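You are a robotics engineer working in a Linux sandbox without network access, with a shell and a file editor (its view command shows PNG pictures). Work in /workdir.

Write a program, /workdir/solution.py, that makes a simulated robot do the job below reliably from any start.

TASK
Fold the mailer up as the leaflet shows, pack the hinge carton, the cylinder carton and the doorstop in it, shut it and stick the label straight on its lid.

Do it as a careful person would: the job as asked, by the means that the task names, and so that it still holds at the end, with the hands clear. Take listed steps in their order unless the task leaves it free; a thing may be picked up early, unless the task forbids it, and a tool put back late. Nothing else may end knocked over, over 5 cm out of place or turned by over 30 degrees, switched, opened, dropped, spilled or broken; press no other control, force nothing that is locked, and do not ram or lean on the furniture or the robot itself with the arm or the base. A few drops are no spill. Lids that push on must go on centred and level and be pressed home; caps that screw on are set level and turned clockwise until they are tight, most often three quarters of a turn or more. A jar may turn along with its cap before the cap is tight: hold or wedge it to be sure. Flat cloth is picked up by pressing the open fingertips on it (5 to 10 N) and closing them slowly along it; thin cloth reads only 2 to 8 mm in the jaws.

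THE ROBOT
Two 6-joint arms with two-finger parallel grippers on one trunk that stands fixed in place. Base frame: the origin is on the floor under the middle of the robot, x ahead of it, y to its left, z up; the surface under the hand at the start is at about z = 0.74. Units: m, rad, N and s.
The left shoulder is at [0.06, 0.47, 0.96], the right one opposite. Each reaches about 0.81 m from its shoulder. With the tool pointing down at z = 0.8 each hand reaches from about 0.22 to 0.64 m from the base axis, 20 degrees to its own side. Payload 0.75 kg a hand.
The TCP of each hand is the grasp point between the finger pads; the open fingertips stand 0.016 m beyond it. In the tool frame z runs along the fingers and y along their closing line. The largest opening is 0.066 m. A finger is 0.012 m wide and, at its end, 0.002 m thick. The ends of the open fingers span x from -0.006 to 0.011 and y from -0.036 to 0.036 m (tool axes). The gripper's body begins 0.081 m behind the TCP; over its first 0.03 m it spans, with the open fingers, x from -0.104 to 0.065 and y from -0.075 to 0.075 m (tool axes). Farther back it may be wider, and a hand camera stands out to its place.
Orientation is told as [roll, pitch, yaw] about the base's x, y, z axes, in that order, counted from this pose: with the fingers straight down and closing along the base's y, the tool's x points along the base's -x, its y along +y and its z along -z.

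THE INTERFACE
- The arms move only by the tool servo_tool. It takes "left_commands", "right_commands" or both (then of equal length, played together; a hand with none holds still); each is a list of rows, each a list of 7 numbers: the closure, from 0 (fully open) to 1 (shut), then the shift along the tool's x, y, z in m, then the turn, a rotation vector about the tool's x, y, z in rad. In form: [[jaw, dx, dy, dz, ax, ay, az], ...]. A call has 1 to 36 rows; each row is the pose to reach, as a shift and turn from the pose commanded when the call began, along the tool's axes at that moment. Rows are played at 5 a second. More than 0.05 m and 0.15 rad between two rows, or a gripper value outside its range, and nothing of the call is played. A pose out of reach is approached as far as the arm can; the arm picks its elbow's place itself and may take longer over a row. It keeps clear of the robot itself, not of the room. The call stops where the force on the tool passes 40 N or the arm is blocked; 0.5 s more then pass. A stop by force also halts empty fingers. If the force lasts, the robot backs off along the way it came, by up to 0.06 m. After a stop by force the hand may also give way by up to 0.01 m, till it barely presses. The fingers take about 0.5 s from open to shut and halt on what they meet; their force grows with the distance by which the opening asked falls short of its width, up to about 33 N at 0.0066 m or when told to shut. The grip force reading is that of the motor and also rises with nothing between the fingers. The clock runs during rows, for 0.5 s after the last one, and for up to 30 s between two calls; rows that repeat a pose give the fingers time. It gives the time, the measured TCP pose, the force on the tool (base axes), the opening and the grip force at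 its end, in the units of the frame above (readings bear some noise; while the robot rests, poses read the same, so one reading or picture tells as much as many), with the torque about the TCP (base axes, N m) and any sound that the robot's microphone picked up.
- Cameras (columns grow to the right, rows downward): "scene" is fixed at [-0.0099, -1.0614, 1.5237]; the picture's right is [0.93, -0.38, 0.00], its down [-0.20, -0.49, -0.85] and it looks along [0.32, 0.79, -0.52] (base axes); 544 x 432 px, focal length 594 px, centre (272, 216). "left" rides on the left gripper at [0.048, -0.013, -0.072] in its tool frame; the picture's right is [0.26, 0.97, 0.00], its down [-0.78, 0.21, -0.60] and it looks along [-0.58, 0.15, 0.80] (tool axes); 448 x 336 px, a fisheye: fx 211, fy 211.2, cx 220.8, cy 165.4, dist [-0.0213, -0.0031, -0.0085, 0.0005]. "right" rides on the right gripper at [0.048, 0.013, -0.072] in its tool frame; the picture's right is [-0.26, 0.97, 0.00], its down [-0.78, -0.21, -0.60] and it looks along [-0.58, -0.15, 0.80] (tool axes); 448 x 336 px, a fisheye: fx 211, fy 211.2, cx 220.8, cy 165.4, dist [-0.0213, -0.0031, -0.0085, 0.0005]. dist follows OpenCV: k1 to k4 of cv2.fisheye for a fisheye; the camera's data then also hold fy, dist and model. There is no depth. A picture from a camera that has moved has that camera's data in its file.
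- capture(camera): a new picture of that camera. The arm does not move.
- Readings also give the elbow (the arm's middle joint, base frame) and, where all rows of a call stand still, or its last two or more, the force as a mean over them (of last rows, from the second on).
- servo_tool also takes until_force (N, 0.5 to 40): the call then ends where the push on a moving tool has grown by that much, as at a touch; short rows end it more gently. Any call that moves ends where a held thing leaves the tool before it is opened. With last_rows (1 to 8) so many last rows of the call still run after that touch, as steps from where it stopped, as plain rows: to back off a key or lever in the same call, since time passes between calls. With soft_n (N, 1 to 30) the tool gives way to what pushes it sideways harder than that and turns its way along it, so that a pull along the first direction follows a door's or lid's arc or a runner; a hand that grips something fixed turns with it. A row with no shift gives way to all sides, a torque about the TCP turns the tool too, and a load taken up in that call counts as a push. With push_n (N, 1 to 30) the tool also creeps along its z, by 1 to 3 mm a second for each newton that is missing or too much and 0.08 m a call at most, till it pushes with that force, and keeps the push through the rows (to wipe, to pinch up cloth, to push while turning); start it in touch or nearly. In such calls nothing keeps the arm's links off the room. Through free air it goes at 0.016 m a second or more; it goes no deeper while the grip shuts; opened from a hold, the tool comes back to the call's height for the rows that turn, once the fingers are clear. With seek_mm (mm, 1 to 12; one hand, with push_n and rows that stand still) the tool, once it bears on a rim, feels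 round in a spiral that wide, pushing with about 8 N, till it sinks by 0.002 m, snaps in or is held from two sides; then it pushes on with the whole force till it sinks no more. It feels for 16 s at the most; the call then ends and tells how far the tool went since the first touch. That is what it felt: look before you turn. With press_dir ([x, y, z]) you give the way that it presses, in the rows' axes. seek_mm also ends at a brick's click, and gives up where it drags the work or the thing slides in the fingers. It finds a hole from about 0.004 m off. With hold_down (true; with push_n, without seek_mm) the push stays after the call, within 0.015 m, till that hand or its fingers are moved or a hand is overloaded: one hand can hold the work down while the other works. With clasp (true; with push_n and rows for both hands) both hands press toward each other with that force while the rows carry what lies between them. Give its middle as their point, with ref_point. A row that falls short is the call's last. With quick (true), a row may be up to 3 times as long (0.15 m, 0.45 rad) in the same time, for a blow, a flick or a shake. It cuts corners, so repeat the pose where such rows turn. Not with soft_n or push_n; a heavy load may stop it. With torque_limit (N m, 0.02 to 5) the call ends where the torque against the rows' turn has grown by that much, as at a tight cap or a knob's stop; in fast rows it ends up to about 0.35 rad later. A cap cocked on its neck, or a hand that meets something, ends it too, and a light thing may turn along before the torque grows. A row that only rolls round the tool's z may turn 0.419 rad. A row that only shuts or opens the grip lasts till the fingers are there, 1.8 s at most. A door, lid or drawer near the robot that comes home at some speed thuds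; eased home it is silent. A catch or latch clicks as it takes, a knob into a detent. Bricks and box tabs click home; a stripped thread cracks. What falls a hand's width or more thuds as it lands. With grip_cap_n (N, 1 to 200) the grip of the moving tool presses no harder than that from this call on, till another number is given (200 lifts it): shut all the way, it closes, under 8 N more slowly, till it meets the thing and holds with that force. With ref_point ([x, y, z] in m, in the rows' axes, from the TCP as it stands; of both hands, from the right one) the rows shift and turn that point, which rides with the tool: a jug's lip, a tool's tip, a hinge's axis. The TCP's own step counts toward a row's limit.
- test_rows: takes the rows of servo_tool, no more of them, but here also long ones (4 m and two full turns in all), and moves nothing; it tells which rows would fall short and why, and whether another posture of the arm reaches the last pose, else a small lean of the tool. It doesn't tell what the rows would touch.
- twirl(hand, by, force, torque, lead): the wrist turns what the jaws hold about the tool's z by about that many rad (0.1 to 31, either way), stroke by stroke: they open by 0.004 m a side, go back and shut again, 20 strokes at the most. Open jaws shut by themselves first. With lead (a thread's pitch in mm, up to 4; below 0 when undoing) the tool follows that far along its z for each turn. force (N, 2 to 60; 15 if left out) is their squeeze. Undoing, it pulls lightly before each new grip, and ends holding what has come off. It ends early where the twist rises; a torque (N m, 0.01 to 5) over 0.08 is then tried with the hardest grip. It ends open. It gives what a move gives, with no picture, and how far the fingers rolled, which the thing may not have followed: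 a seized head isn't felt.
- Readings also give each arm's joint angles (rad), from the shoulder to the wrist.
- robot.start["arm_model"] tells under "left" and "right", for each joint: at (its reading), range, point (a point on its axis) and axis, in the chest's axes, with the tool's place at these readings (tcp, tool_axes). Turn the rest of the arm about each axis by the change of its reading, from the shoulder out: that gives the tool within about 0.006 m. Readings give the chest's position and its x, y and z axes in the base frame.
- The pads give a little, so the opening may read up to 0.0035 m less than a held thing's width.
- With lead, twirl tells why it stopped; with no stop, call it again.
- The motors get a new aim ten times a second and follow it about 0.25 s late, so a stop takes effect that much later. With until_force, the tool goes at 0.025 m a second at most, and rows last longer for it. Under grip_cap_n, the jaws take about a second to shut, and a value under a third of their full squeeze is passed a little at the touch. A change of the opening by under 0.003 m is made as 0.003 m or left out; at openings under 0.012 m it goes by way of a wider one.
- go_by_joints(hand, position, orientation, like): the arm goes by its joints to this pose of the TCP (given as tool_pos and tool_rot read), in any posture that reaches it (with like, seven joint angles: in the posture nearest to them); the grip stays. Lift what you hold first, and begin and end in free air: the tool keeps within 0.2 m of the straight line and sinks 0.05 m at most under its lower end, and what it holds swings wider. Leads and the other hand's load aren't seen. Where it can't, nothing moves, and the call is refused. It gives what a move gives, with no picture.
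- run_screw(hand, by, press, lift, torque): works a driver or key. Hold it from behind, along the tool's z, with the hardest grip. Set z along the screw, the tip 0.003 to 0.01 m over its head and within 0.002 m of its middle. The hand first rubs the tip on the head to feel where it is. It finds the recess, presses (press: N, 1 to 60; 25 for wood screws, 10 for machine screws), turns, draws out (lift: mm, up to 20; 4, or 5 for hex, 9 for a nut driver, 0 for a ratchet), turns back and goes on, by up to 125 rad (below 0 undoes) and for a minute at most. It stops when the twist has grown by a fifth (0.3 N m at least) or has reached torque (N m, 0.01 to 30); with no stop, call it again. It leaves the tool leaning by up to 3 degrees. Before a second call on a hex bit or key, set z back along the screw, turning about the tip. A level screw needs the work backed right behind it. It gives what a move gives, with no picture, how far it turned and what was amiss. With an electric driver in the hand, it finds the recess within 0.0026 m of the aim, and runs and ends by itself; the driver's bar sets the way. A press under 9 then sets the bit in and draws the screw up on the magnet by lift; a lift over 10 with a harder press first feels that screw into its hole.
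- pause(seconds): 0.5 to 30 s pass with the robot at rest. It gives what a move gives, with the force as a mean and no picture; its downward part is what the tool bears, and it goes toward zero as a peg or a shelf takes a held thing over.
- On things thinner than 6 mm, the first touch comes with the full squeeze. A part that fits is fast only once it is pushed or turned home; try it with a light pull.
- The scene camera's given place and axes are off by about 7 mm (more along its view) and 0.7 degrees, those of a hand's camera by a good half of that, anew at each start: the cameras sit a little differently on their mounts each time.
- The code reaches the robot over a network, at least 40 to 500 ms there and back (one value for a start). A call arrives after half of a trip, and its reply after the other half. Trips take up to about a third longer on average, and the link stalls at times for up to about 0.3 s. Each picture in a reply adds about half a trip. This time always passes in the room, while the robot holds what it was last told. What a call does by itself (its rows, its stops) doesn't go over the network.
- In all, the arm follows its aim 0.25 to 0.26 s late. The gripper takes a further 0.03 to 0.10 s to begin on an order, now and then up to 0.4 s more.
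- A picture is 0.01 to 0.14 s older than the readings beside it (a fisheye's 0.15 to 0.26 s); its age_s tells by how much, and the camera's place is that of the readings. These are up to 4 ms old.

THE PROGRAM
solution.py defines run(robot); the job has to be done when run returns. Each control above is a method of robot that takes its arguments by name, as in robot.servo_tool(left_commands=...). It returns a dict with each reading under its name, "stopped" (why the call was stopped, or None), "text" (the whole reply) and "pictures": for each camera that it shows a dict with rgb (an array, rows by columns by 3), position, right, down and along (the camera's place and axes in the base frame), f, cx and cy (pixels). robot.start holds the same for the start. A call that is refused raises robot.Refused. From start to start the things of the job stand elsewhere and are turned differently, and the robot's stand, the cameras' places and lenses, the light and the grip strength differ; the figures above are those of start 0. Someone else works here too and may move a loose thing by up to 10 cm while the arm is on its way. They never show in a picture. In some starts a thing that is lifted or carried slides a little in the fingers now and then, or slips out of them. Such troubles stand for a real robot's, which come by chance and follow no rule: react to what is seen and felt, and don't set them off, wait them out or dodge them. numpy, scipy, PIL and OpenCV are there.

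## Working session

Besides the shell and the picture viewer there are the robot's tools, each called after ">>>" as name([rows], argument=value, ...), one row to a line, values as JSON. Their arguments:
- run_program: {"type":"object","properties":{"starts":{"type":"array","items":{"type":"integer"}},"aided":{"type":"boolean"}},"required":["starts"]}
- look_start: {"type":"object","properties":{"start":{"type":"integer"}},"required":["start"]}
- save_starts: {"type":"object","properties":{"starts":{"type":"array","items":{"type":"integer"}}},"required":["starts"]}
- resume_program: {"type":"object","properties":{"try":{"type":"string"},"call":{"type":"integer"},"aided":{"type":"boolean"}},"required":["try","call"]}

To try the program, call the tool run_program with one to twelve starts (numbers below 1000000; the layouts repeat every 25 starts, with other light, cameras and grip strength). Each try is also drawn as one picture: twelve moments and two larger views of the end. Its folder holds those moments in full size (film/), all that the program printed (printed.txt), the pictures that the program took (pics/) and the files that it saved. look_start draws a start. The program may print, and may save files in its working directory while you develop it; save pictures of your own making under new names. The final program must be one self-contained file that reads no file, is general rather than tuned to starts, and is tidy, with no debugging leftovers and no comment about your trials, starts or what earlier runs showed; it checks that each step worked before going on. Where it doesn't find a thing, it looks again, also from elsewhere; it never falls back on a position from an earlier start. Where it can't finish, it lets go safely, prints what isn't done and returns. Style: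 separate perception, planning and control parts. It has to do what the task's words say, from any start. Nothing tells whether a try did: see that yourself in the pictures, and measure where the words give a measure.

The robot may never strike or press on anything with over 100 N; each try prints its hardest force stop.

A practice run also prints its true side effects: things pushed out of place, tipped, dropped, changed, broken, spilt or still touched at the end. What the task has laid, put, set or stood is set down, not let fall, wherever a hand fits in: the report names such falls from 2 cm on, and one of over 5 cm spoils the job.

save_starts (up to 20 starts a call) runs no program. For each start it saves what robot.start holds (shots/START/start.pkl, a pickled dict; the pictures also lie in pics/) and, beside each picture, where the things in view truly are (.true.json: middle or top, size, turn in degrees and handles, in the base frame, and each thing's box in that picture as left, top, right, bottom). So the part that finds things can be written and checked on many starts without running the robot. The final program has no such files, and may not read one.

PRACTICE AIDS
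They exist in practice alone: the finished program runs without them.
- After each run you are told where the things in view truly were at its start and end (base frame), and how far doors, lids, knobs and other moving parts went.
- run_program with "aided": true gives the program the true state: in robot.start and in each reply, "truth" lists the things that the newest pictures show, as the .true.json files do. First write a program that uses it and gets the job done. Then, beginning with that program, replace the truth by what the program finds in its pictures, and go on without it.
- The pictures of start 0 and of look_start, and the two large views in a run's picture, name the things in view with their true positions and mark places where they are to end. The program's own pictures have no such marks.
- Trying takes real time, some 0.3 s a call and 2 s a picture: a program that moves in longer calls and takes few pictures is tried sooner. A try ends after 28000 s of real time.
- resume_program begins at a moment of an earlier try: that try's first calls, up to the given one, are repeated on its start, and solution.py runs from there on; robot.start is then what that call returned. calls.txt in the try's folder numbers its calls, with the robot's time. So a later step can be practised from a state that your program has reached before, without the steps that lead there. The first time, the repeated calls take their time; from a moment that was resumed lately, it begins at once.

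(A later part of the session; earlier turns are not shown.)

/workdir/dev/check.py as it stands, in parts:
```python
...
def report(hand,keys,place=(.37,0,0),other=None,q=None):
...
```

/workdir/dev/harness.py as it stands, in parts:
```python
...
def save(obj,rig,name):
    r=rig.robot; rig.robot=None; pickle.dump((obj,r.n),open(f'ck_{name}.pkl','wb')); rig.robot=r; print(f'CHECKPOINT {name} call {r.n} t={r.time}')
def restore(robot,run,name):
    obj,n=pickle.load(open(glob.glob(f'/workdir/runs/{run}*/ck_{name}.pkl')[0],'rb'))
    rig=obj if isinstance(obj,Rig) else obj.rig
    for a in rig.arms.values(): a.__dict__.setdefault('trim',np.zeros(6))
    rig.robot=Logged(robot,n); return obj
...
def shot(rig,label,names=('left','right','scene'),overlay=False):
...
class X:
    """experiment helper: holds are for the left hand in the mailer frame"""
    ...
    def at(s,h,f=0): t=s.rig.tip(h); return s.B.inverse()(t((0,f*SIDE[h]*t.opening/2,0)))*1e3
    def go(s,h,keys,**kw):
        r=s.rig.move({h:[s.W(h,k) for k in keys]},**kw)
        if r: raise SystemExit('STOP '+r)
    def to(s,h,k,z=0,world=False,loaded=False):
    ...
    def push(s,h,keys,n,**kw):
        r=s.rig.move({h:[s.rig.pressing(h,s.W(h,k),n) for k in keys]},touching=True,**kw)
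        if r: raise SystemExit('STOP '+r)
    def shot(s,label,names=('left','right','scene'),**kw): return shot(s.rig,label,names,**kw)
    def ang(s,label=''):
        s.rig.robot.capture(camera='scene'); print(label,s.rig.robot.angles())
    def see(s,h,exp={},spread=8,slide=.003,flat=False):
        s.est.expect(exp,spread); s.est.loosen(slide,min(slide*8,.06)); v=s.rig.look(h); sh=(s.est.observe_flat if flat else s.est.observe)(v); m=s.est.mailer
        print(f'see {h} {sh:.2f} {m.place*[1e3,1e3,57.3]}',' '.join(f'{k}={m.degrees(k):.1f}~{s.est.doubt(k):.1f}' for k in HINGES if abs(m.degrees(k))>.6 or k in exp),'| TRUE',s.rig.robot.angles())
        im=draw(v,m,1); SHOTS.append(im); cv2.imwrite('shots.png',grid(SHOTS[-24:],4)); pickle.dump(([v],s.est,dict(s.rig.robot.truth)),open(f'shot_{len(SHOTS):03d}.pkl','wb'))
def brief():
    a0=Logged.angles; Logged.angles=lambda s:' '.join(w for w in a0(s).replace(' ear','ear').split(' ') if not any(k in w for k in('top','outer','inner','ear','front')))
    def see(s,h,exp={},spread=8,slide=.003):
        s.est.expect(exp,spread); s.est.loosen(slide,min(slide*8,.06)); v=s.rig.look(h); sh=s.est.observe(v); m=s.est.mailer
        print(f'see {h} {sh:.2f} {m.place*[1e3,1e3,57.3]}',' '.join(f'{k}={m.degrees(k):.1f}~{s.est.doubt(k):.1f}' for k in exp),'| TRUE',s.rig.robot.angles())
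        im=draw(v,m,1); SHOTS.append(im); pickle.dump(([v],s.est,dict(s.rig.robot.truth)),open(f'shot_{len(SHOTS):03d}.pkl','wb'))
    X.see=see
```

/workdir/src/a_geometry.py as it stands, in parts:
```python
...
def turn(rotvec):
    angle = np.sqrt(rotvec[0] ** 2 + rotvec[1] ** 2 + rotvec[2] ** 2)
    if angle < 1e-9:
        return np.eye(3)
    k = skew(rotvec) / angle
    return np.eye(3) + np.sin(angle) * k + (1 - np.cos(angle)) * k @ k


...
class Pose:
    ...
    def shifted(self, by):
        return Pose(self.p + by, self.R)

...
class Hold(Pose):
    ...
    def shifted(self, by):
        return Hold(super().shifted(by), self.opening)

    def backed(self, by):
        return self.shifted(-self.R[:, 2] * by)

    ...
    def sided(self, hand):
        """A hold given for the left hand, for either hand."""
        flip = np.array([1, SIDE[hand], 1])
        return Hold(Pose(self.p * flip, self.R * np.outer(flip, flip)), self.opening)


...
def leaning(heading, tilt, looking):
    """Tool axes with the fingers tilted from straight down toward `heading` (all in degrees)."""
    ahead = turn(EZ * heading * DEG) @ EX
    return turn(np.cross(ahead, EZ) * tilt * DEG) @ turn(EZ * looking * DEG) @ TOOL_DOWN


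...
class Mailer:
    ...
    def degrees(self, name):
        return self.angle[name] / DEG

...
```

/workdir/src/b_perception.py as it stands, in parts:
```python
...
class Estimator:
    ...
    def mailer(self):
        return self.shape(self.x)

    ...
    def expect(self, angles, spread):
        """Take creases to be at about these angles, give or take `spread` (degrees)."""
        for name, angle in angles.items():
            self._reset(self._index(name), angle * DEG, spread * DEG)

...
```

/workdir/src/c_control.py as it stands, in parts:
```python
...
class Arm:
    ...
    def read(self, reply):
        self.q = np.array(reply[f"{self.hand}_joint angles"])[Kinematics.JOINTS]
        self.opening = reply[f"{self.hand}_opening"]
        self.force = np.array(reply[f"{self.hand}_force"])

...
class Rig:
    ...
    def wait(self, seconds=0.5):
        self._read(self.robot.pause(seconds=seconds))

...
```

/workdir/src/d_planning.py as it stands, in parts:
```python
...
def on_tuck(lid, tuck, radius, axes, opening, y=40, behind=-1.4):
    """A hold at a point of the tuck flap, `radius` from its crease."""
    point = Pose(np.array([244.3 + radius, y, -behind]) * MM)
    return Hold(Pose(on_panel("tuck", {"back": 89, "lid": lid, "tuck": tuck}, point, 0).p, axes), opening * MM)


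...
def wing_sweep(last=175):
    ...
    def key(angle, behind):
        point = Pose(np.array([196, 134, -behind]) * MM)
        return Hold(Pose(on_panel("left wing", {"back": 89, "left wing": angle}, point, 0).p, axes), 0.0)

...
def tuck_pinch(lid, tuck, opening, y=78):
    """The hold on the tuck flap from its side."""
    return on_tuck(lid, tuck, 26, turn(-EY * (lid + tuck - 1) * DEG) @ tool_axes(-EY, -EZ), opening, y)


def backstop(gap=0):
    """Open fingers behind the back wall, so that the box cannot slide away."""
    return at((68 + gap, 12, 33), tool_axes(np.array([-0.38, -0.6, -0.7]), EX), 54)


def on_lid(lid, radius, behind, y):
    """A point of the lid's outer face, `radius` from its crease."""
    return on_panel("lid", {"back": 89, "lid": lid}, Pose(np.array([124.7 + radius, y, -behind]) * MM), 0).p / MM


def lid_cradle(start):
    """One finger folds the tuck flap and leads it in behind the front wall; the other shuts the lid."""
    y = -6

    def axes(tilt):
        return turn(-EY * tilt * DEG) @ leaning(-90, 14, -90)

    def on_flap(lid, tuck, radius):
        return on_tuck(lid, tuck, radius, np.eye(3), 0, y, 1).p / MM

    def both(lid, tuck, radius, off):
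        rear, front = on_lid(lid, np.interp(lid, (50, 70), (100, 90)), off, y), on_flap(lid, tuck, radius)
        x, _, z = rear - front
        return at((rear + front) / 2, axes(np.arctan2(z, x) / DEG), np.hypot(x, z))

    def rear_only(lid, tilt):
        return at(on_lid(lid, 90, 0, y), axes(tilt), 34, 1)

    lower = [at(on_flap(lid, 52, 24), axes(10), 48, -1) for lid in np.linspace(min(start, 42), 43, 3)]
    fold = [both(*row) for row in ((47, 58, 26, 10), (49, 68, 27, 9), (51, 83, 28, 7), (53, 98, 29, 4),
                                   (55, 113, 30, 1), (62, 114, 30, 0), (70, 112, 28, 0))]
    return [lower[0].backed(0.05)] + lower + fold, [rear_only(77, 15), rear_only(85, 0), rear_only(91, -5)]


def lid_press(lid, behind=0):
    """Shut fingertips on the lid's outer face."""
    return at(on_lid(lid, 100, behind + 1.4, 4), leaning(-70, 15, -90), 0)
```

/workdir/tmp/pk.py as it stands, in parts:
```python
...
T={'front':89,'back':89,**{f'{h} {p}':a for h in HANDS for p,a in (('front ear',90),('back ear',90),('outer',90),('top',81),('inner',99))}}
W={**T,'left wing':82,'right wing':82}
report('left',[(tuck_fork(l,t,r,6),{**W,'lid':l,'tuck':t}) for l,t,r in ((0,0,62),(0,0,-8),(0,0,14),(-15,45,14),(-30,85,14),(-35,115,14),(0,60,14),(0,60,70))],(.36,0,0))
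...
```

View /workdir/runs/058_start21/shots.png

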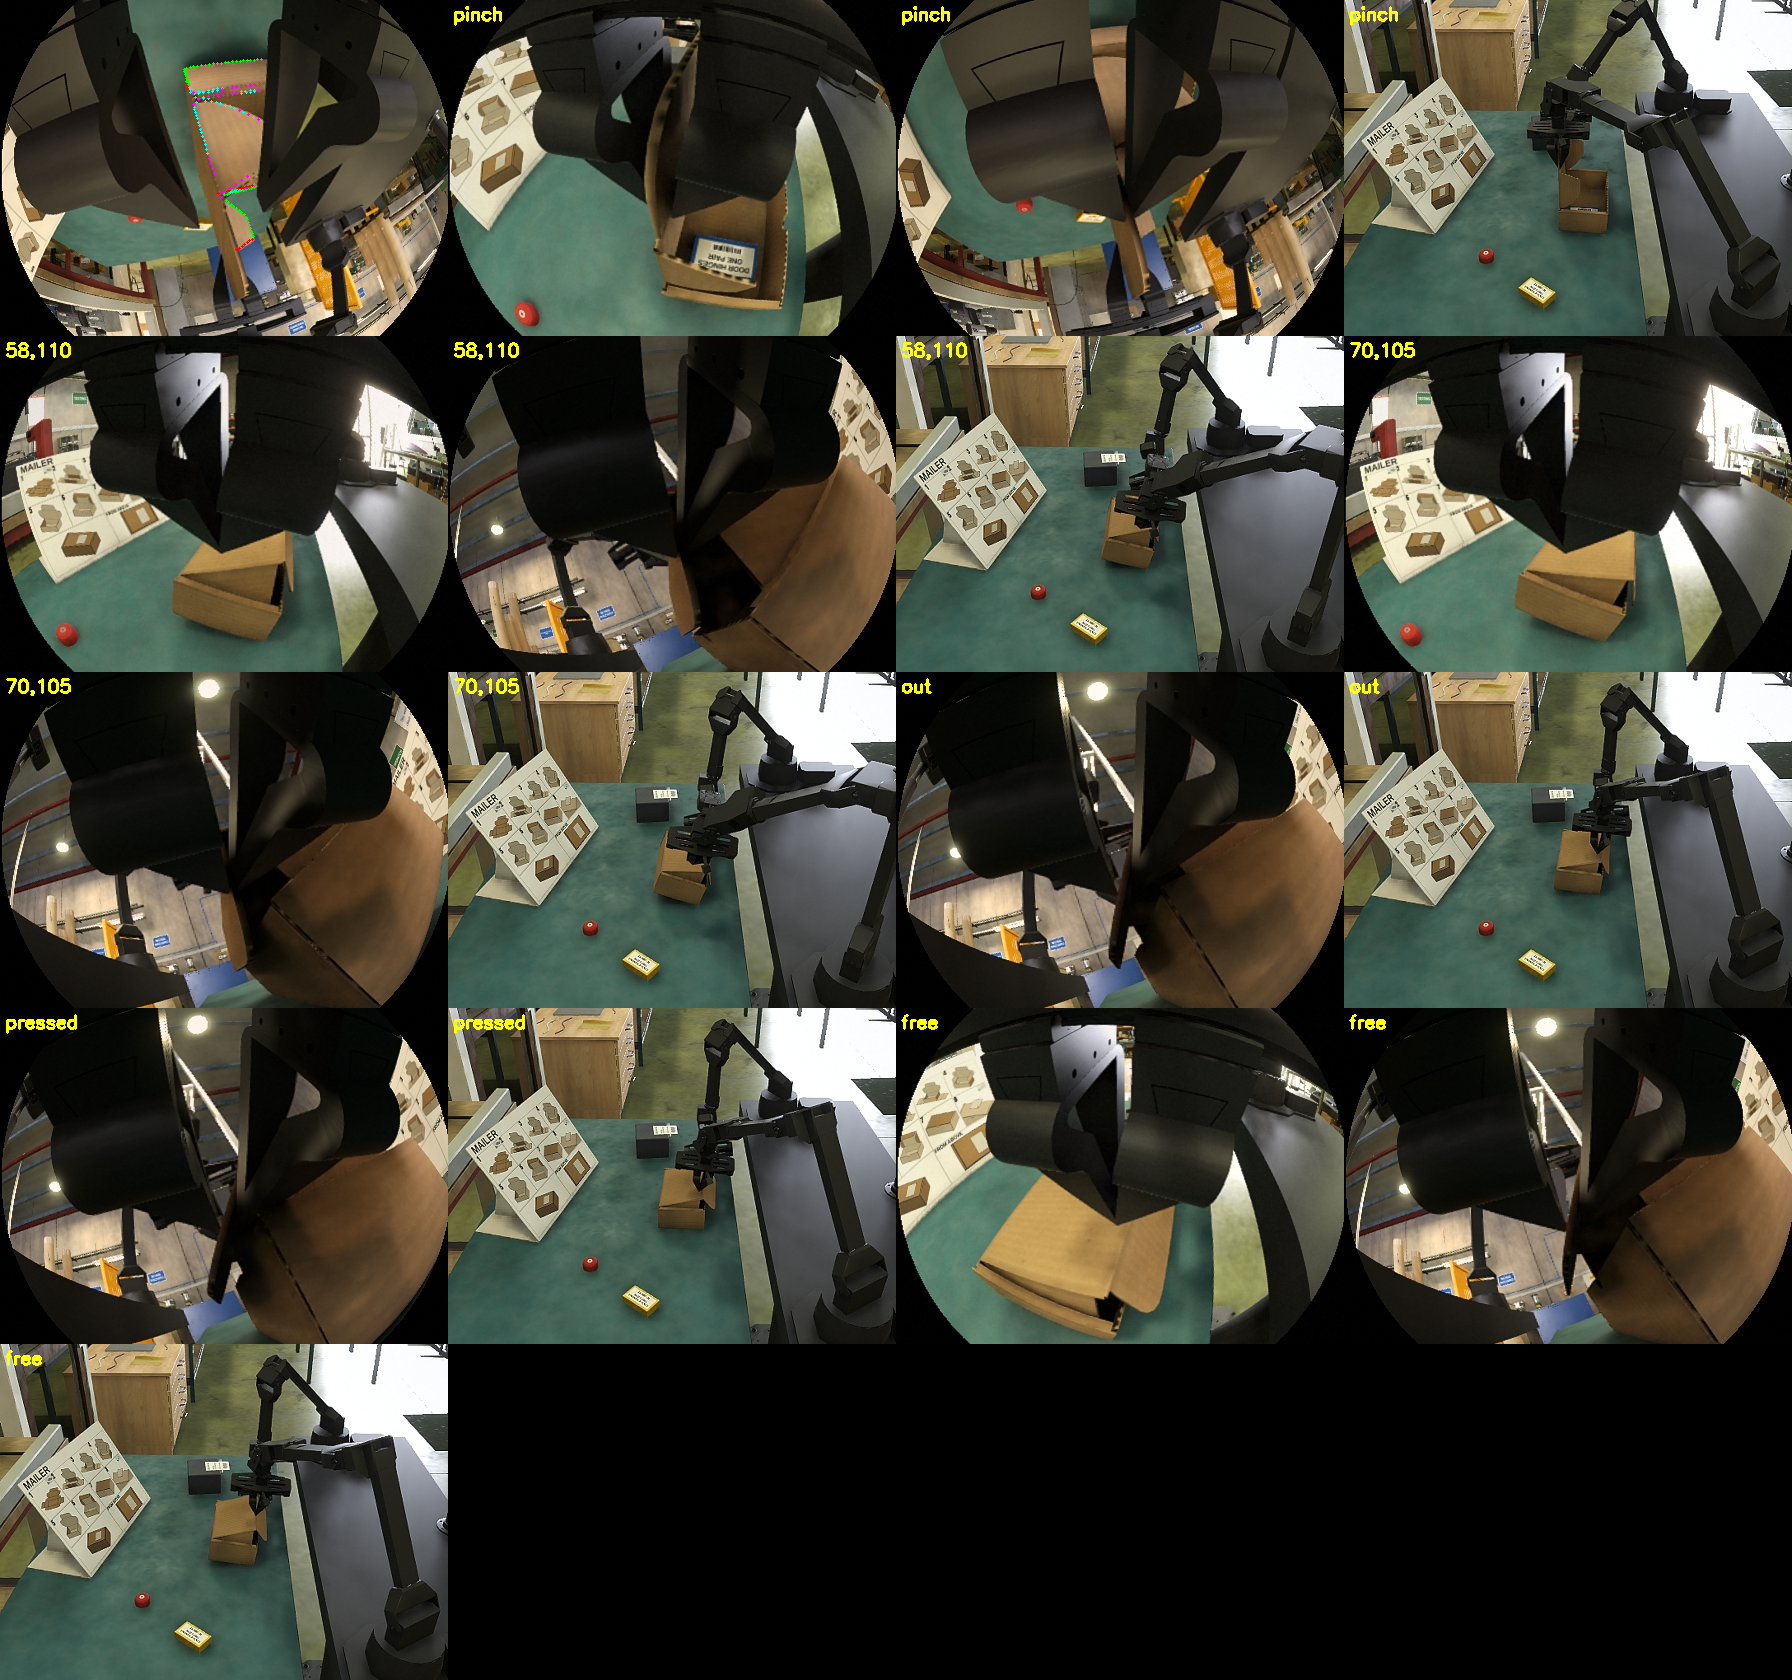

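```bash
cd /workdir
cat > solution.py <<'E'
import sys; sys.path.insert(0,'/workdir/dev')
from steps import *
def run(robot):
    rig=restore(robot,'058','side'); x=X(rig); brief()
    x.go(R,[tuck_pinch(l,t,0) for l,t in ((15,20),(30,55),(42,93))],speed=.06,spin=.45,touching=True,rest=1); x.ang('42')
    x.go(R,[tuck_pinch(l,t,0) for l,t in ((52,65),(62,42),(70,28))],speed=.06,spin=.45,touching=True,rest=1); x.ang('70')
    x.go(R,[tuck_pinch(l,t,0) for l,t in ((55,40),(38,44))],speed=.06,spin=.45,touching=True,rest=1); x.ang('38')
    x.go(R,[tuck_pinch(38,44,14)],rest=1); x.go(R,[tuck_pinch(38,44,14,125)],speed=.08); x.ang('out')
    x.est.expect({'lid':36,'tuck':44},5); x.to(R,at((-60,130,190),leaning(-60,25,-90),60)); x.see(R,{'lid':36,'tuck':44},slide=.005); x.see(L,{},slide=0)
    x.to(L,backstop(14)); x.go(L,[backstop(0)],speed=.04,touching=True,rest=1); x.shot('stop',(L,R,'scene')); x.see(R,{'lid':36,'tuck':44},slide=.003); save(rig,rig,'stop')
    a,b=lid_cradle(x.est.mailer.degrees('lid')); x.to(R,a[0])
    for i,k in enumerate(a[1:]):
        x.go(R,[k],speed=.04,touching=True); rig.robot.capture(camera='left')
        if i in(2,7,9): x.shot(f'lid{i}',(R,'scene'))
        else: x.ang('lid')
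    save(rig,rig,'in')
    x.go(R,b[:2],speed=.04,touching=True); x.ang('85'); x.push(R,b[2:],6,speed=.03,rest=2); x.shot('pressed',(R,'scene'))
    x.go(R,[b[2].backed(.06)],speed=.06); rig.wait(2); x.shot('free',(L,R,'scene')); save(rig,rig,'shut'); print(rig.heard)
E
```

```text
(no output)
```

>>> resume_program(try="058_start21", call=365, aided=true)

```text
start 21: the program ran to its end; ended at 537 s after 62 calls; force stops 0; side effects: order box back is still touched; order box flap is still touched; picture: runs/059_start21/film.png
truly, at the start (base frame, m): mailer middle [0.353, -0.014, 0.741], turned -85.0 degrees; hinge carton middle [0.369, 0.321, 0.749], turned 62.0 degrees; mailer inside top [0.357, -0.014, 0.743], turned -85.0 degrees; cylinder carton middle [0.471, 0.327, 0.75], turned -37.0 degrees; doorstop middle [0.607, 0.208, 0.75], turned -28.0 degrees; label middle [0.446, -0.392, 0.815], turned -84.0 degrees; mailer right outer wall middle [0.365, -0.149, 0.741], turned to 0.0 degrees (shut 90.0, open 0.0); mailer right front ear middle [0.272, -0.149, 0.741], turned to -0.0 degrees (shut 90.0, open 0.0); mailer right wall top middle [0.368, -0.184, 0.741], turned to 0.0 degrees (shut 90.0, open 0.0); mailer front wall middle [0.26, -0.023, 0.741], turned to 0.0 degrees (shut 90.0, open 0.0); mailer right back ear middle [0.455, -0.133, 0.741], turned to 0.0 degrees (shut 90.0, open 0.0); mailer right inner wall middle [0.371, -0.218, 0.741], turned to 0.0 degrees (shut 90.0, open 0.0); mailer back wall middle [0.445, -0.006, 0.741], turned to -0.0 degrees (shut 90.0, open 0.0); mailer left outer wall middle [0.341, 0.12, 0.741], turned to 0.0 degrees (shut 90.0, open 0.0); mailer left front ear middle [0.25, 0.104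, 0.741], turned to -0.0 degrees (shut 90.0, open 0.0); mailer right lid wing middle [0.547, -0.113, 0.741], turned to 0.0 degrees (shut 90.0, open 0.0)
truly, at the end (base frame, m): mailer middle [0.366, -0.001, 0.741], turned -91.0 degrees; cylinder carton middle [0.471, 0.327, 0.75], turned -37.0 degrees; doorstop middle [0.607, 0.208, 0.75], turned -28.0 degrees; label middle [0.446, -0.392, 0.815], turned -84.0 degrees; mailer back wall middle [0.427, -0.002, 0.773], turned to 91.2 degrees (shut 90.0, open 0.0); mailer tuck flap middle [0.296, 0.001, 0.866], turned to 36.0 degrees (shut 90.0, open 0.0); mailer lid middle [0.375, -0.001, 0.836], turned to 56.9 degrees (shut 90.0, open 0.0); mailer left inner wall middle [0.368, 0.096, 0.775], turned to 98.3 degrees (shut 90.0, open 0.0); mailer left wall top middle [0.368, 0.1, 0.805], turned to 80.9 degrees (shut 90.0, open 0.0); mailer left lid wing middle [0.364, 0.092, 0.817], turned to 88.3 degrees (shut 90.0, open 0.0); mailer left outer wall middle [0.368, 0.103, 0.773], turned to 89.6 degrees (shut 90.0, open 0.0); mailer front wall middle [0.304, 0.001, 0.773], turned to 89.8 degrees (shut 90.0, open 0.0); mailer right lid wing middle [0.36, -0.093, 0.817], turned to 88.3 degrees (shut 90.0, open 0.0); mailer right wall top middle [0.363, -0.101, 0.805], turned to 80.8 degrees (shut 90.0, open 0.0); mailer right inner wall middle [0.363, -0.097, 0.775], turned to 98.5 degrees (shut 90.0, open 0.0); mailer right outer wall middle [0.363, -0.104, 0.773], turned to 89.6 degrees (shut 90.0, open 0.0)
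truly, parts that move: mailer right outer wall turns from 90 (shut) to 0 (open) degrees: 0 at the start, 0 to 90.4 on the way, 89.6 at the end; mailer right front ear turns from 90 (shut) to 0 (open) degrees: -0 at the start, -0 to -0 on the way, -0 at the end; mailer right wall top turns from 90 (shut) to 0 (open) degrees: 0 at the start, 0 to 80.8 on the way, 80.8 at the end; mailer front wall turns from 90 (shut) to 0 (open) degrees: 0 at the start, 0 to 89.8 on the way, 89.8 at the end; mailer right back ear turns from 90 (shut) to 0 (open) degrees: 0 at the start, 0 to 0 on the way, 0 at the end; mailer right inner wall turns from 90 (shut) to 0 (open) degrees: 0 at the start, 0 to 98.5 on the way, 98.5 at the end; mailer back wall turns from 90 (shut) to 0 (open) degrees: -0 at the start, -0 to 91.2 on the way, 91.2 at the end; mailer left outer wall turns from 90 (shut) to 0 (open) degrees: 0 at the start, 0 to 89.6 on the way, 89.6 at the end
42 mailer [0.369, 0.0, 0.743] -2.0 t1 Rwing=88 tuck=88 lid=42 Lwing=88 back=91
70 mailer [0.363, 0.0, 0.742] -2.0 t0 Rwing=88 tuck=31 lid=66 Lwing=88 back=91
38 mailer [0.361, -0.001, 0.742] -2.0 t0 Rwing=87 tuck=44 lid=36 Lwing=87 back=91
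out mailer [0.361, -0.001, 0.741] -2.0 t0 Rwing=86 Lwing=87 tuck=44 lid=34
see right 0.79 [366.6   5.6  -1.7] lid=36.1~0.8 tuck=48.3~1.9 | TRUE mailer [0.361, -0.001, 0.741] -2.0 t0 Rwing=86 Lwing=87 tuck=44 lid=34
see left 0.79 [366.5   4.4  -1.7]  | TRUE mailer [0.361, -0.001, 0.741] -2.0 t0 Rwing=86 Lwing=87 tuck=44 lid=34
stop | mailer [0.361, -0.001, 0.741] -2.0 t0 back=91 lid=34 Lwing=87 Rwing=86 tuck=44 | l:[67.2 13.2 28.3] Fz-6 o54.0 r:[ -57.4 -126.6  193.5] Fz-4 o59.9
see right 0.79 [366.2   5.4  -1.8] lid=36.2~0.8 tuck=47.9~2.1 | TRUE mailer [0.361, -0.001, 0.741] -2.0 t0 back=91 lid=34 Lwing=87 Rwing=86 tuck=44
CHECKPOINT stop call 383 t=511.7
lid mailer [0.362, -0.001, 0.741] -2.0 t0 back=91 tuck=44 lid=35 Lwing=87 Rwing=87
lid mailer [0.362, -0.001, 0.741] -2.0 t0 back=91 tuck=44 lid=38 Lwing=87 Rwing=87
lid2 | mailer [0.362, -0.001, 0.741] -2.0 t0 back=91 tuck=46 lid=42 Lwing=88 Rwing=88 | l:[67.  11.2 30.2] Fz-4 o54.0 r:[-17.9   7.1 159.4] Fz2 o47.9
lid mailer [0.362, -0.001, 0.741] -2.0 t0 back=91 tuck=48 lid=46 Lwing=88 Rwing=88
lid mailer [0.362, -0.001, 0.741] -2.0 t0 back=91 tuck=53 lid=49 Lwing=88 Rwing=88
lid mailer [0.363, 0.0, 0.741] -2.0 t0 back=91 tuck=56 lid=54 Lwing=88 Rwing=88
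lid mailer [0.364, 0.001, 0.742] -2.0 t0 back=90 tuck=65 lid=57 Lwing=88 Rwing=88
lid7 | mailer [0.366, 0.003, 0.742] -2.0 t0 back=90 tuck=76 lid=59 Lwing=88 Rwing=88 | l:[71.9 14.2 32.1] Fz-4 o54.0 r:[-35.4  13.1 125.5] Fz7 o33.6
lid mailer [0.367, 0.003, 0.741] -2.0 t0 back=90 tuck=79 lid=67 Lwing=88
lid9 | mailer [0.367, 0.001, 0.741] -2.0 t0 back=90 tuck=70 lid=76 Lwing=89 Rwing=89 | l:[72.6 13.9 33.1] Fz-5 o54.0 r:[-44.5  10.6  89.1] Fz3 o37.0
CHECKPOINT in call 417 t=527.7
85 back=91 tuck=44 lid=81 Lwing=89 Rwing=89
pressed | back=91 tuck=36 lid=87 Lwing=89 | l:[71.9 13.  33.7] Fz-3 o54.0 r:[-44.    9.6  71.8] Fz8 o33.4
free | mailer [0.366, -0.001, 0.741] -1.0 t0 back=91 tuck=36 lid=57 Lwing=88 Rwing=88 | l:[70.5 11.2 34.8] Fz-4 o54.0 r:[-37.3  -8.5 127. ] Fz-4 o34.0
CHECKPOINT shut call 427 t=536.2
heard: click, clickheard: click, click
```

View /workdir/runs/059_start21/shots.png

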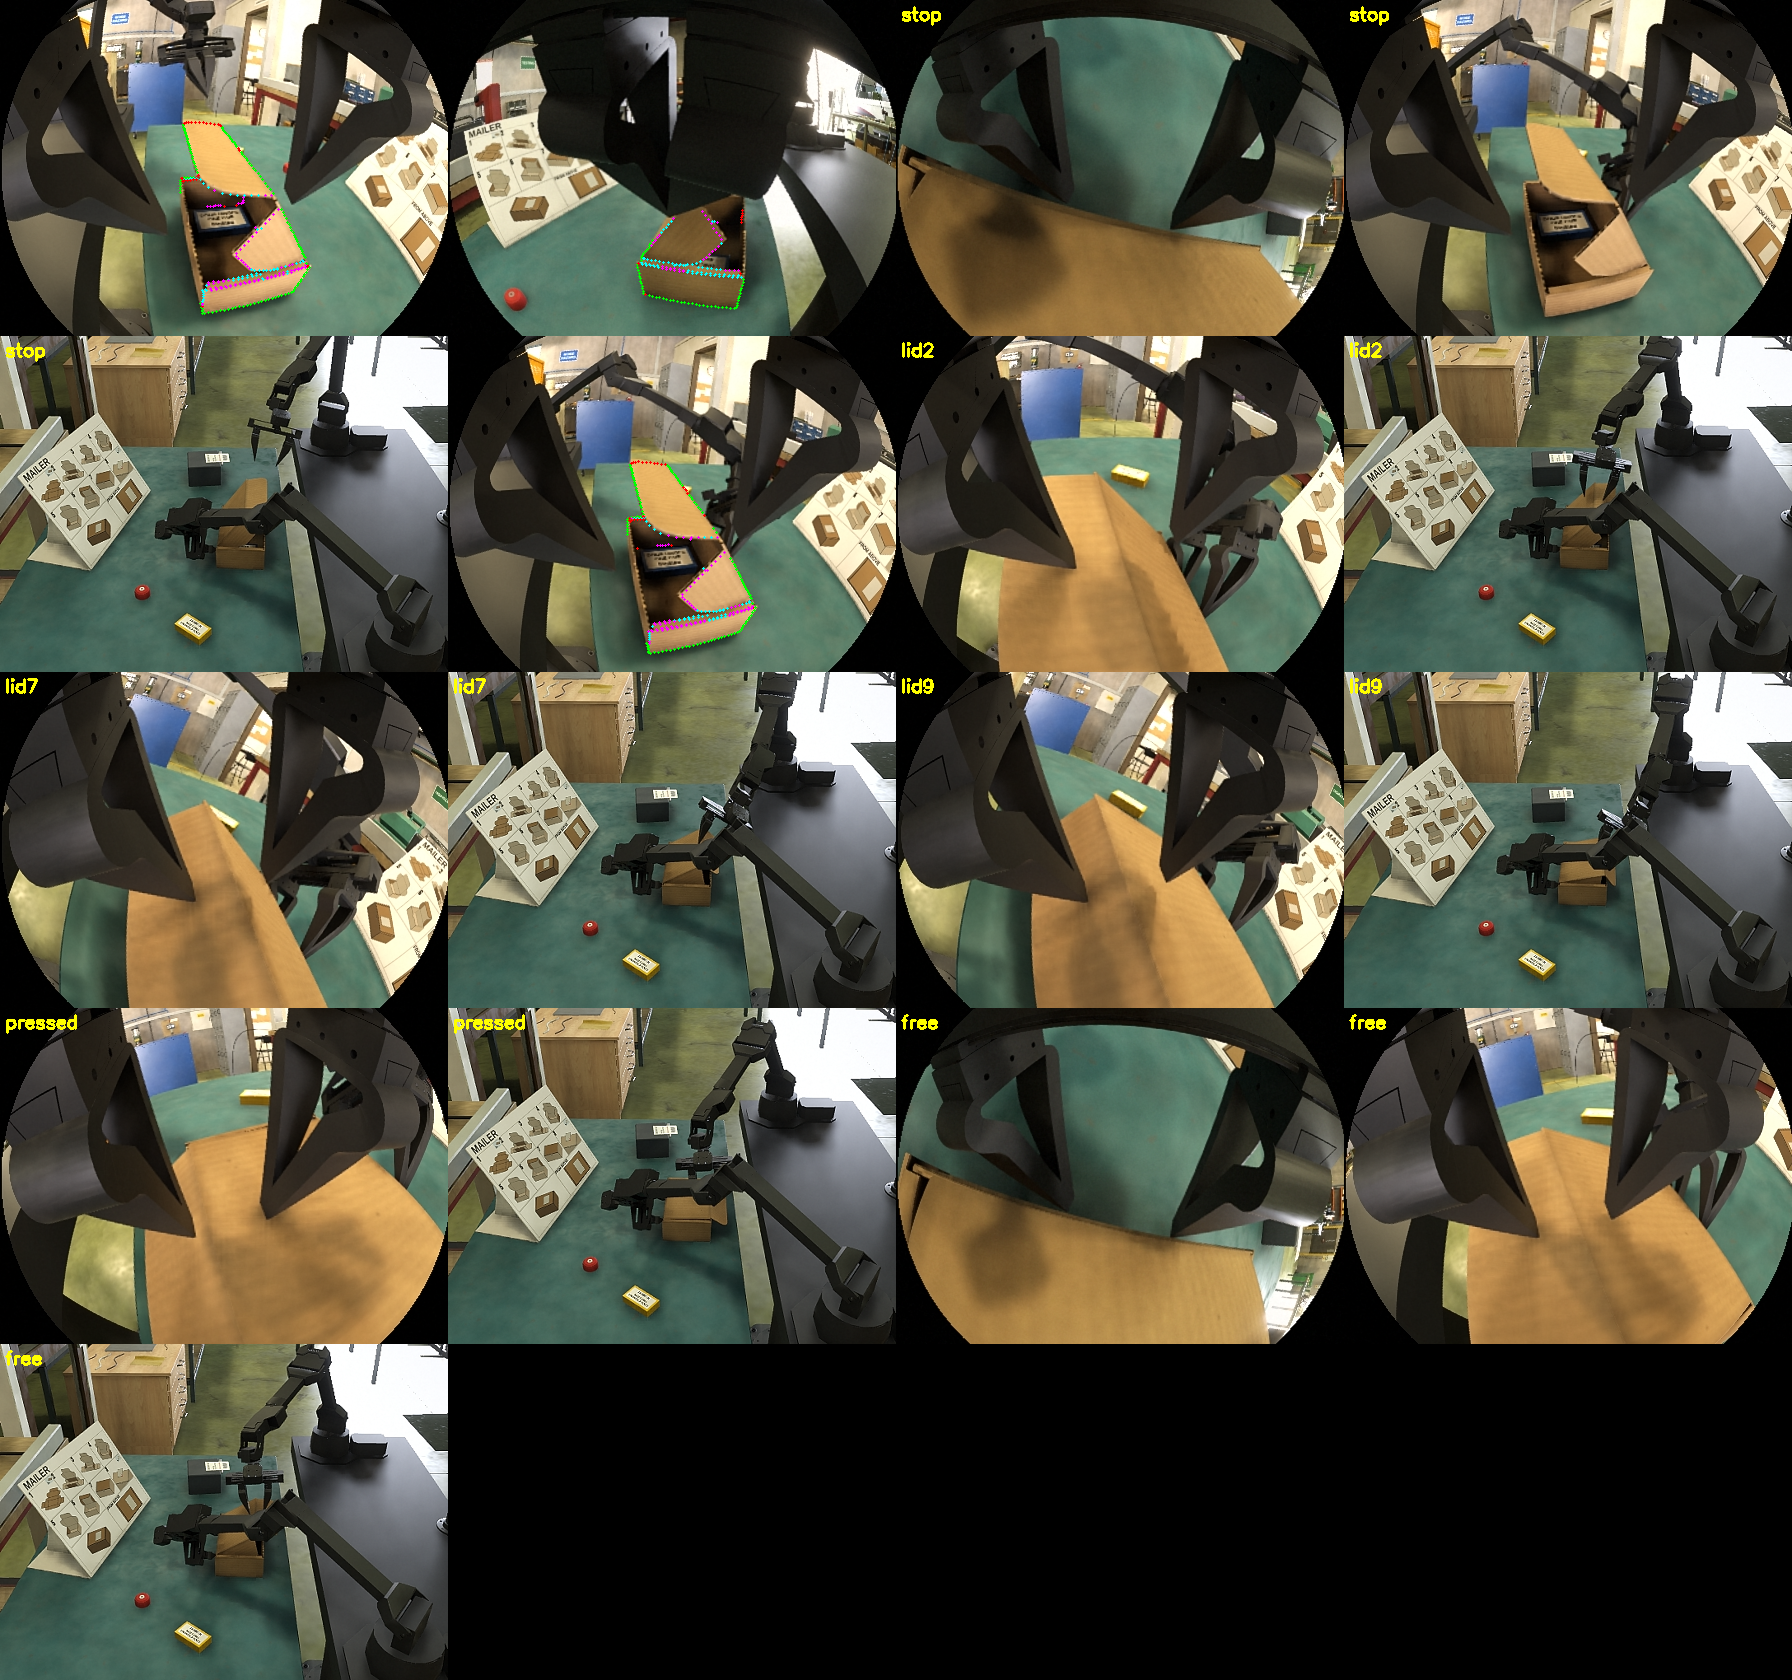

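```bash
cd /workdir
python - <<'E'
s=open('src/d_planning.py').read()
s=s.replace("at((68 + gap, 12, 33)","at((67 + gap, 28, 33)")
a=s.index('def lid_cradle'); b=s.index('def lid_press')
s=s[:a]+'''def lid_cradle(lid, tuck):
    """One finger folds the tuck flap and leads it in behind the front wall; the other shuts the lid."""
    y = -16

    def axes(tilt):
        return turn(-EY * tilt * DEG) @ leaning(-90, 14, -90)

    def both(lid, tuck, radius, off):
        rear, front = on_lid(lid, 100, off, y), on_tuck(lid, tuck, radius, np.eye(3), 0, y, 1).p / MM
        x, _, z = rear - front
        return at((rear + front) / 2, axes(np.arctan2(z, x) / DEG), np.hypot(x, z))

    def rear_only(lid, tilt):
        return at(on_lid(lid, 100, 0, y), axes(tilt), 38, 1)

    first = both(lid, tuck, 36, 12)
    fold = [both(*row) for row in ((43, 50, 38, 10), (51, 60, 38, 10), (53, 74, 38, 9), (54, 90, 38, 8),
                                   (55, 106, 38, 6), (56, 122, 38, 3), (63, 121, 37, 1), (69, 114, 33, 0))]
    return [first.backed(0.05), first] + fold, [rear_only(76, 30), rear_only(84, 5), rear_only(91, -5)]


'''+s[b:]
open('src/d_planning.py','w').write(s)
E
cat > tmp/t1.py <<'E'
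import sys; sys.path.insert(0,'/workdir/dev')
from check import *
T={'front':89,'back':89,'left wing':87,'right wing':87}
for h in HANDS: T.update({f'{h} front ear':90,f'{h} back ear':90,f'{h} outer':90,f'{h} top':81,f'{h} inner':99})
P=(.365,0,0); O=backstop().sided('right')
report('left',[(k,{**T,'lid':l,'tuck':52}) for k,l in((backstop(14),28),(backstop(),28),(backstop(),20))],P)
a,b=lid_cradle(28,44); print()
report('left',[(k,{**T,'tuck':t,'lid':l}) for k,(l,t) in zip(a+b,[(28,44),(28,44),(43,50),(51,60),(53,74),(54,90),(55,106),(56,122),(63,121),(69,114),(76,97),(84,92),(91,90)])],P,other=O)
E
python tmp/t1.py
cat > solution.py <<'E'
import sys; sys.path.insert(0,'/workdir/dev')
from steps import *
def run(robot):
    rig=restore(robot,'058','side'); x=X(rig); brief()
    x.go(R,[tuck_pinch(l,t,0) for l,t in ((15,20),(30,55),(42,95),(52,65),(61,45),(45,42),(32,44))],speed=.06,spin=.45,touching=True,rest=1); x.ang('32')
    x.go(R,[tuck_pinch(32,44,14)],rest=1); x.go(R,[tuck_pinch(32,44,14,125)],speed=.08); x.ang('out')
    x.est.expect({'lid':29,'tuck':44},5); x.to(R,at((-60,130,190),leaning(-60,25,-90),60)); x.see(R,{'lid':29,'tuck':44},slide=.005)
    x.to(L,backstop(14)); x.go(L,[backstop(-2)],speed=.04,touching=True,rest=1); x.see(R,{'lid':29,'tuck':44},slide=.003); save(rig,rig,'stop')
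    a,b=lid_cradle(x.est.mailer.degrees('lid'),45); x.to(R,a[0])
    for i,k in enumerate(a[1:]):
        x.go(R,[k],speed=.04,touching=True); rig.robot.capture(camera='left'); print(x.at(R)-k.sided(R).p*1e3,end=' ')
        if i in(2,6,8): x.shot(f'lid{i}',(R,'scene'))
        else: x.ang('lid')
    save(rig,rig,'in')
    x.go(R,b[:2],speed=.04,touching=True); x.ang('85'); x.push(R,b[2:],6,speed=.03,rest=2); x.shot('pressed',(R,'scene'))
    x.go(R,[b[2].backed(.06)],speed=.06); rig.wait(2); x.shot('free',(R,'scene')); save(rig,rig,'shut'); print(rig.heard)
E
```

```text
[81. 28. 33.]          o54 z 13/ 31 st 245 q3 0.90 q4 0.8 q5 1.27 q6 0.1  lid:eye+7 Lwing:eye+7
[67. 28. 33.]          o54 z 13/ 31 st 231 q3 1.01 q4 0.9 q5 1.22 q6 0.1  back:f--1 back:f+-1 lid:eye-2 lid:f--0 Lback ear:f++5 Louter:f++5 Lwing:eye-1 Lwing:f++8
[67. 28. 33.]          o54 z 13/ 31 st 231 q3 1.01 q4 0.9 q5 1.22 q6 0.1  back:f--1 back:f+-1 lid:eye-6 lid:f--0 Lback ear:f++5 Louter:f++5 Lwing:eye-5 Lwing:f++7

NOIK at first
[ 22.7  -3.9 216.4]    o60 z202/251 st 999 NOIK oth50
[  2.1 -16.  172.5]    o60 z158/207 st 999 NOIK oth24 lid:f++8 tuck:f-+0
[-25.7 -16.  150.5]    o60 z145/208 st 999 q3 1.03 q4 0.3 q5 1.28 q6 -0.7 oth41 lid:f++6 tuck:f-+0
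[-36.1 -16.  134.2]    o59 z129/192 st 999 q3 1.29 q4 0.0 q5 0.99 q6 -0.5 oth49 lid:f++7 tuck:f-+0
[-36.8 -16.  126.1]    o56 z116/175 st 124 q3 1.42 q4 -0.2 q5 0.83 q6 -0.4 oth47 lid:f++6 tuck:f-+0
[-34.7 -16.  120. ]    o52 z106/150 st 116 q3 1.52 q4 -0.5 q5 0.73 q6 -0.1 oth46 lid:f++6 tuck:f-+1
[-31.7 -16.  114.7]    o46 z 98/123 st  98 q3 1.59 q4 -0.9 q5 0.71 q6 0.2 oth44 lid:f++5 tuck:f-+1
[-28.3 -16.  110.5]    o38 z 93/ 95 st  25 q3 1.65 q4 -1.3 q5 0.80 q6 0.6 oth48 lid:f++3 tuck:f-+1 tuck:f++4
[-34.  -16.   98.7]    o35 z 74/ 74 st   2 q3 1.67 q4 -1.5 q5 0.86 q6 0.7 oth55 lid:f++1 tuck:f-+0 tuck:f++3
[-39.6 -16.   89.8]    o34 z 73/ 73 st  -2 q3 1.67 q4 -1.4 q5 0.81 q6 0.7 oth62 lid:f+-0 tuck:f-+0 tuck:f++5
[-50.1 -16.   82.3]    o38 z 71/109 st  31 q3 1.58 q4 -0.7 q5 0.65 q6 0.1 oth60 front:f-+7 lid:f+-0 tuck:f-+6
[-55.4 -16.   76.5]    o38 z 73/135 st  90 q3 1.39 q4 0.1 q5 0.84 q6 -0.5 oth46 lid:f+-1
[-56.3 -16.   67.6]    o38 z 65/126 st  96 q3 1.29 q4 0.2 q5 0.97 q6 -0.7 oth33 lid:f+-1
```

>>> resume_program(try="058_start21", call=365, aided=true)

```text
start 21: the program crashed; ended at 508 s after 11 calls; force stops 0; side effects: order box back is still touched; picture: runs/060_start21/film.png
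truly, at the start (base frame, m): mailer middle [0.353, -0.014, 0.741], turned -85.0 degrees; hinge carton middle [0.369, 0.321, 0.749], turned 62.0 degrees; mailer inside top [0.357, -0.014, 0.743], turned -85.0 degrees; cylinder carton middle [0.471, 0.327, 0.75], turned -37.0 degrees; doorstop middle [0.607, 0.208, 0.75], turned -28.0 degrees; label middle [0.446, -0.392, 0.815], turned -84.0 degrees; mailer right outer wall middle [0.365, -0.149, 0.741], turned to 0.0 degrees (shut 90.0, open 0.0); mailer right front ear middle [0.272, -0.149, 0.741], turned to -0.0 degrees (shut 90.0, open 0.0); mailer right wall top middle [0.368, -0.184, 0.741], turned to 0.0 degrees (shut 90.0, open 0.0); mailer front wall middle [0.26, -0.023, 0.741], turned to 0.0 degrees (shut 90.0, open 0.0); mailer right back ear middle [0.455, -0.133, 0.741], turned to 0.0 degrees (shut 90.0, open 0.0); mailer right inner wall middle [0.371, -0.218, 0.741], turned to 0.0 degrees (shut 90.0, open 0.0); mailer back wall middle [0.445, -0.006, 0.741], turned to -0.0 degrees (shut 90.0, open 0.0); mailer left outer wall middle [0.341, 0.12, 0.741], turned to 0.0 degrees (shut 90.0, open 0.0); mailer left front ear middle [0.25, 0.104, 0.741], turned to -0.0 degrees (shut 90.0, open 0.0); mailer right lid wing middle [0.547, -0.113, 0.741], turned to 0.0 degrees (shut 90.0, open 0.0)
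truly, at the end (base frame, m): mailer middle [0.36, -0.001, 0.741], turned -92.0 degrees; hinge carton middle [0.36, 0.044, 0.752], turned -2.0 degrees; mailer inside top [0.364, -0.001, 0.743], turned -92.0 degrees; cylinder carton middle [0.471, 0.327, 0.75], turned -37.0 degrees; doorstop middle [0.607, 0.208, 0.75], turned -28.0 degrees; label middle [0.446, -0.392, 0.815], turned -84.0 degrees; mailer back wall middle [0.421, -0.003, 0.773], turned to 91.1 degrees (shut 90.0, open 0.0); mailer left inner wall middle [0.364, 0.095, 0.775], turned to 98.3 degrees (shut 90.0, open 0.0); mailer lid middle [0.393, -0.002, 0.858], turned to 26.6 degrees (shut 90.0, open 0.0); mailer left outer wall middle [0.364, 0.102, 0.773], turned to 89.6 degrees (shut 90.0, open 0.0); mailer left wall top middle [0.364, 0.099, 0.805], turned to 80.9 degrees (shut 90.0, open 0.0); mailer left lid wing middle [0.375, 0.092, 0.848], turned to 86.9 degrees (shut 90.0, open 0.0); mailer right lid wing middle [0.368, -0.096, 0.848], turned to 84.0 degrees (shut 90.0, open 0.0); mailer tuck flap middle [0.339, 0.0, 0.92], turned to 42.2 degrees (shut 90.0, open 0.0); mailer front wall middle [0.299, 0.001, 0.773], turned to 89.4 degrees (shut 90.0, open 0.0); mailer right inner wall middle [0.357, -0.097, 0.775], turned to 98.5 degrees (shut 90.0, open 0.0)
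truly, parts that move: mailer right outer wall turns from 90 (shut) to 0 (open) degrees: 0 at the start, 0 to 89.6 on the way, 89.6 at the end; mailer right front ear turns from 90 (shut) to 0 (open) degrees: -0 at the start, -0 to -0 on the way, -0 at the end; mailer right wall top turns from 90 (shut) to 0 (open) degrees: 0 at the start, 0 to 80.8 on the way, 80.8 at the end; mailer front wall turns from 90 (shut) to 0 (open) degrees: 0 at the start, 0 to 89.4 on the way, 89.4 at the end; mailer right back ear turns from 90 (shut) to 0 (open) degrees: 0 at the start, 0 to 0 on the way, 0 at the end; mailer right inner wall turns from 90 (shut) to 0 (open) degrees: 0 at the start, 0 to 98.5 on the way, 98.5 at the end; mailer back wall turns from 90 (shut) to 0 (open) degrees: -0 at the start, -0 to 91.1 on the way, 91.1 at the end; mailer left outer wall turns from 90 (shut) to 0 (open) degrees: 0 at the start, 0 to 89.6 on the way, 89.6 at the end
32 mailer [0.361, -0.001, 0.742] -2.0 t0 Rwing=86 tuck=44 lid=30 Lwing=87
out mailer [0.361, -0.001, 0.741] -2.0 t0 Rwing=84 Lwing=87 tuck=42 lid=27
see right 0.72 [366.    5.4  -1.6] lid=28.6~0.8 tuck=44.1~1.4 | TRUE mailer [0.361, -0.001, 0.741] -2.0 t0 Rwing=84 Lwing=87 tuck=42 lid=27
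see right 0.71 [364.8   5.2  -1.5] lid=28.5~0.8 tuck=43.6~1.7 | TRUE mailer [0.36, -0.001, 0.741] -2.0 t0 back=91 lid=27 Lwing=87 Rwing=84 tuck=42
CHECKPOINT stop call 376 t=507.8
NOIK
```

```bash
cd /workdir; python - <<'E'
s=open('src/d_planning.py').read()
a=s.index('def lid_cradle'); b=s.index('def lid_press')
s=s[:a]+'''def lid_cradle(lid, tuck):
    """One finger folds the tuck flap and leads it in behind the front wall; the other shuts the lid."""
    y = -16

    def axes(tilt):
        return turn(-EY * tilt * DEG) @ leaning(-90, 14, -90)

    def both(lid, tuck, radius, tilt, opening):
        return at(on_tuck(lid, tuck, radius, np.eye(3), 0, y, 1).p / MM, axes(tilt), opening, -1)

    def rear_only(lid, tilt):
        return at(on_lid(lid, 90, 0, y), axes(tilt), 40, 1)

    first = both(lid, tuck, 36, 20, 50)
    fold = [both(*row) for row in ((43, 50, 38, 24, 50), (51, 60, 38, 28, 50), (53, 74, 38, 32, 50),
                                   (54, 90, 38, 36, 50), (55, 106, 38, 40, 46), (56, 122, 38, 42, 38),
                                   (63, 121, 37, 42, 36), (69, 114, 33, 42, 36))]
    return [first.shifted(EZ * 0.02), first] + fold, [rear_only(76, 25), rear_only(84, 5), rear_only(91, -5)]


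'''+s[b:]
open('src/d_planning.py','w').write(s)
E
python tmp/t1.py | tail -13
sed -i "4,8d" solution.py; sed -i "3a\    rig=restore(robot,'060','stop'); x=X(rig); brief()" solution.py; cat solution.py | head -6
```

```text
[ -1.5 -16.  213.7]    o50 z203/257 st 999 q3 1.20 q4 -0.2 q5 1.06 q6 -0.5 oth58
[ -1.5 -16.  193.7]    o50 z183/237 st 999 q3 1.24 q4 -0.2 q5 1.00 q6 -0.4 oth51 tuck:f--1
[-32.6 -16.  164.7]    o50 z153/202 st 999 q3 1.42 q4 -0.4 q5 0.86 q6 -0.3 oth73 tuck:f--0
[-43.5 -16.  142.5]    o50 z129/172 st 999 q3 1.51 q4 -0.5 q5 0.78 q6 -0.1 oth60 tuck:f--0
[-42.6 -16.  131.1]    o50 z116/154 st 120 q3 1.55 q4 -0.6 q5 0.74 q6 0.0 oth54 lid:f++7 tuck:f-+0
[-37.5 -16.  122.4]    o50 z106/138 st 109 q3 1.58 q4 -0.8 q5 0.72 q6 0.1 oth49 lid:f++6 tuck:f-+0
[-31.8 -16.  114.8]    o46 z 98/123 st  96 q3 1.60 q4 -0.9 q5 0.71 q6 0.3 oth44 lid:f++5 tuck:f-+1
[-25.6 -16.  108.1]    o38 z 93/112 st  53 q3 1.60 q4 -1.0 q5 0.70 q6 0.3 oth44 lid:f++2 tuck:f-+1
[-30.1 -16.   95.7]    o36 z 81/100 st  36 q3 1.61 q4 -1.0 q5 0.69 q6 0.4 oth50 lid:f+-0 tuck:f-+0
[-36.2 -16.   88.4]    o36 z 74/ 93 st  23 q3 1.63 q4 -1.1 q5 0.69 q6 0.4 oth56 lid:f++0 tuck:f-+0
[-42.1 -16.   80.8]    o40 z 70/116 st  46 q3 1.54 q4 -0.5 q5 0.66 q6 -0.1 oth51 front:f-+5 lid:f+-1 tuck:f-+2
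[-46.5 -16.   75.2]    o40 z 72/134 st  96 q3 1.37 q4 0.1 q5 0.85 q6 -0.5 oth40 front:f-+7 lid:f+-1 tuck:f-+7
[-47.3 -16.   67.7]    o40 z 65/126 st 104 q3 1.26 q4 0.2 q5 0.99 q6 -0.7 oth28 front:f-+4 lid:f+-1
import sys; sys.path.insert(0,'/workdir/dev')
from steps import *
def run(robot):
    rig=restore(robot,'060','stop'); x=X(rig); brief()
    a,b=lid_cradle(x.est.mailer.degrees('lid'),45); x.to(R,a[0])
    for i,k in enumerate(a[1:]):
```

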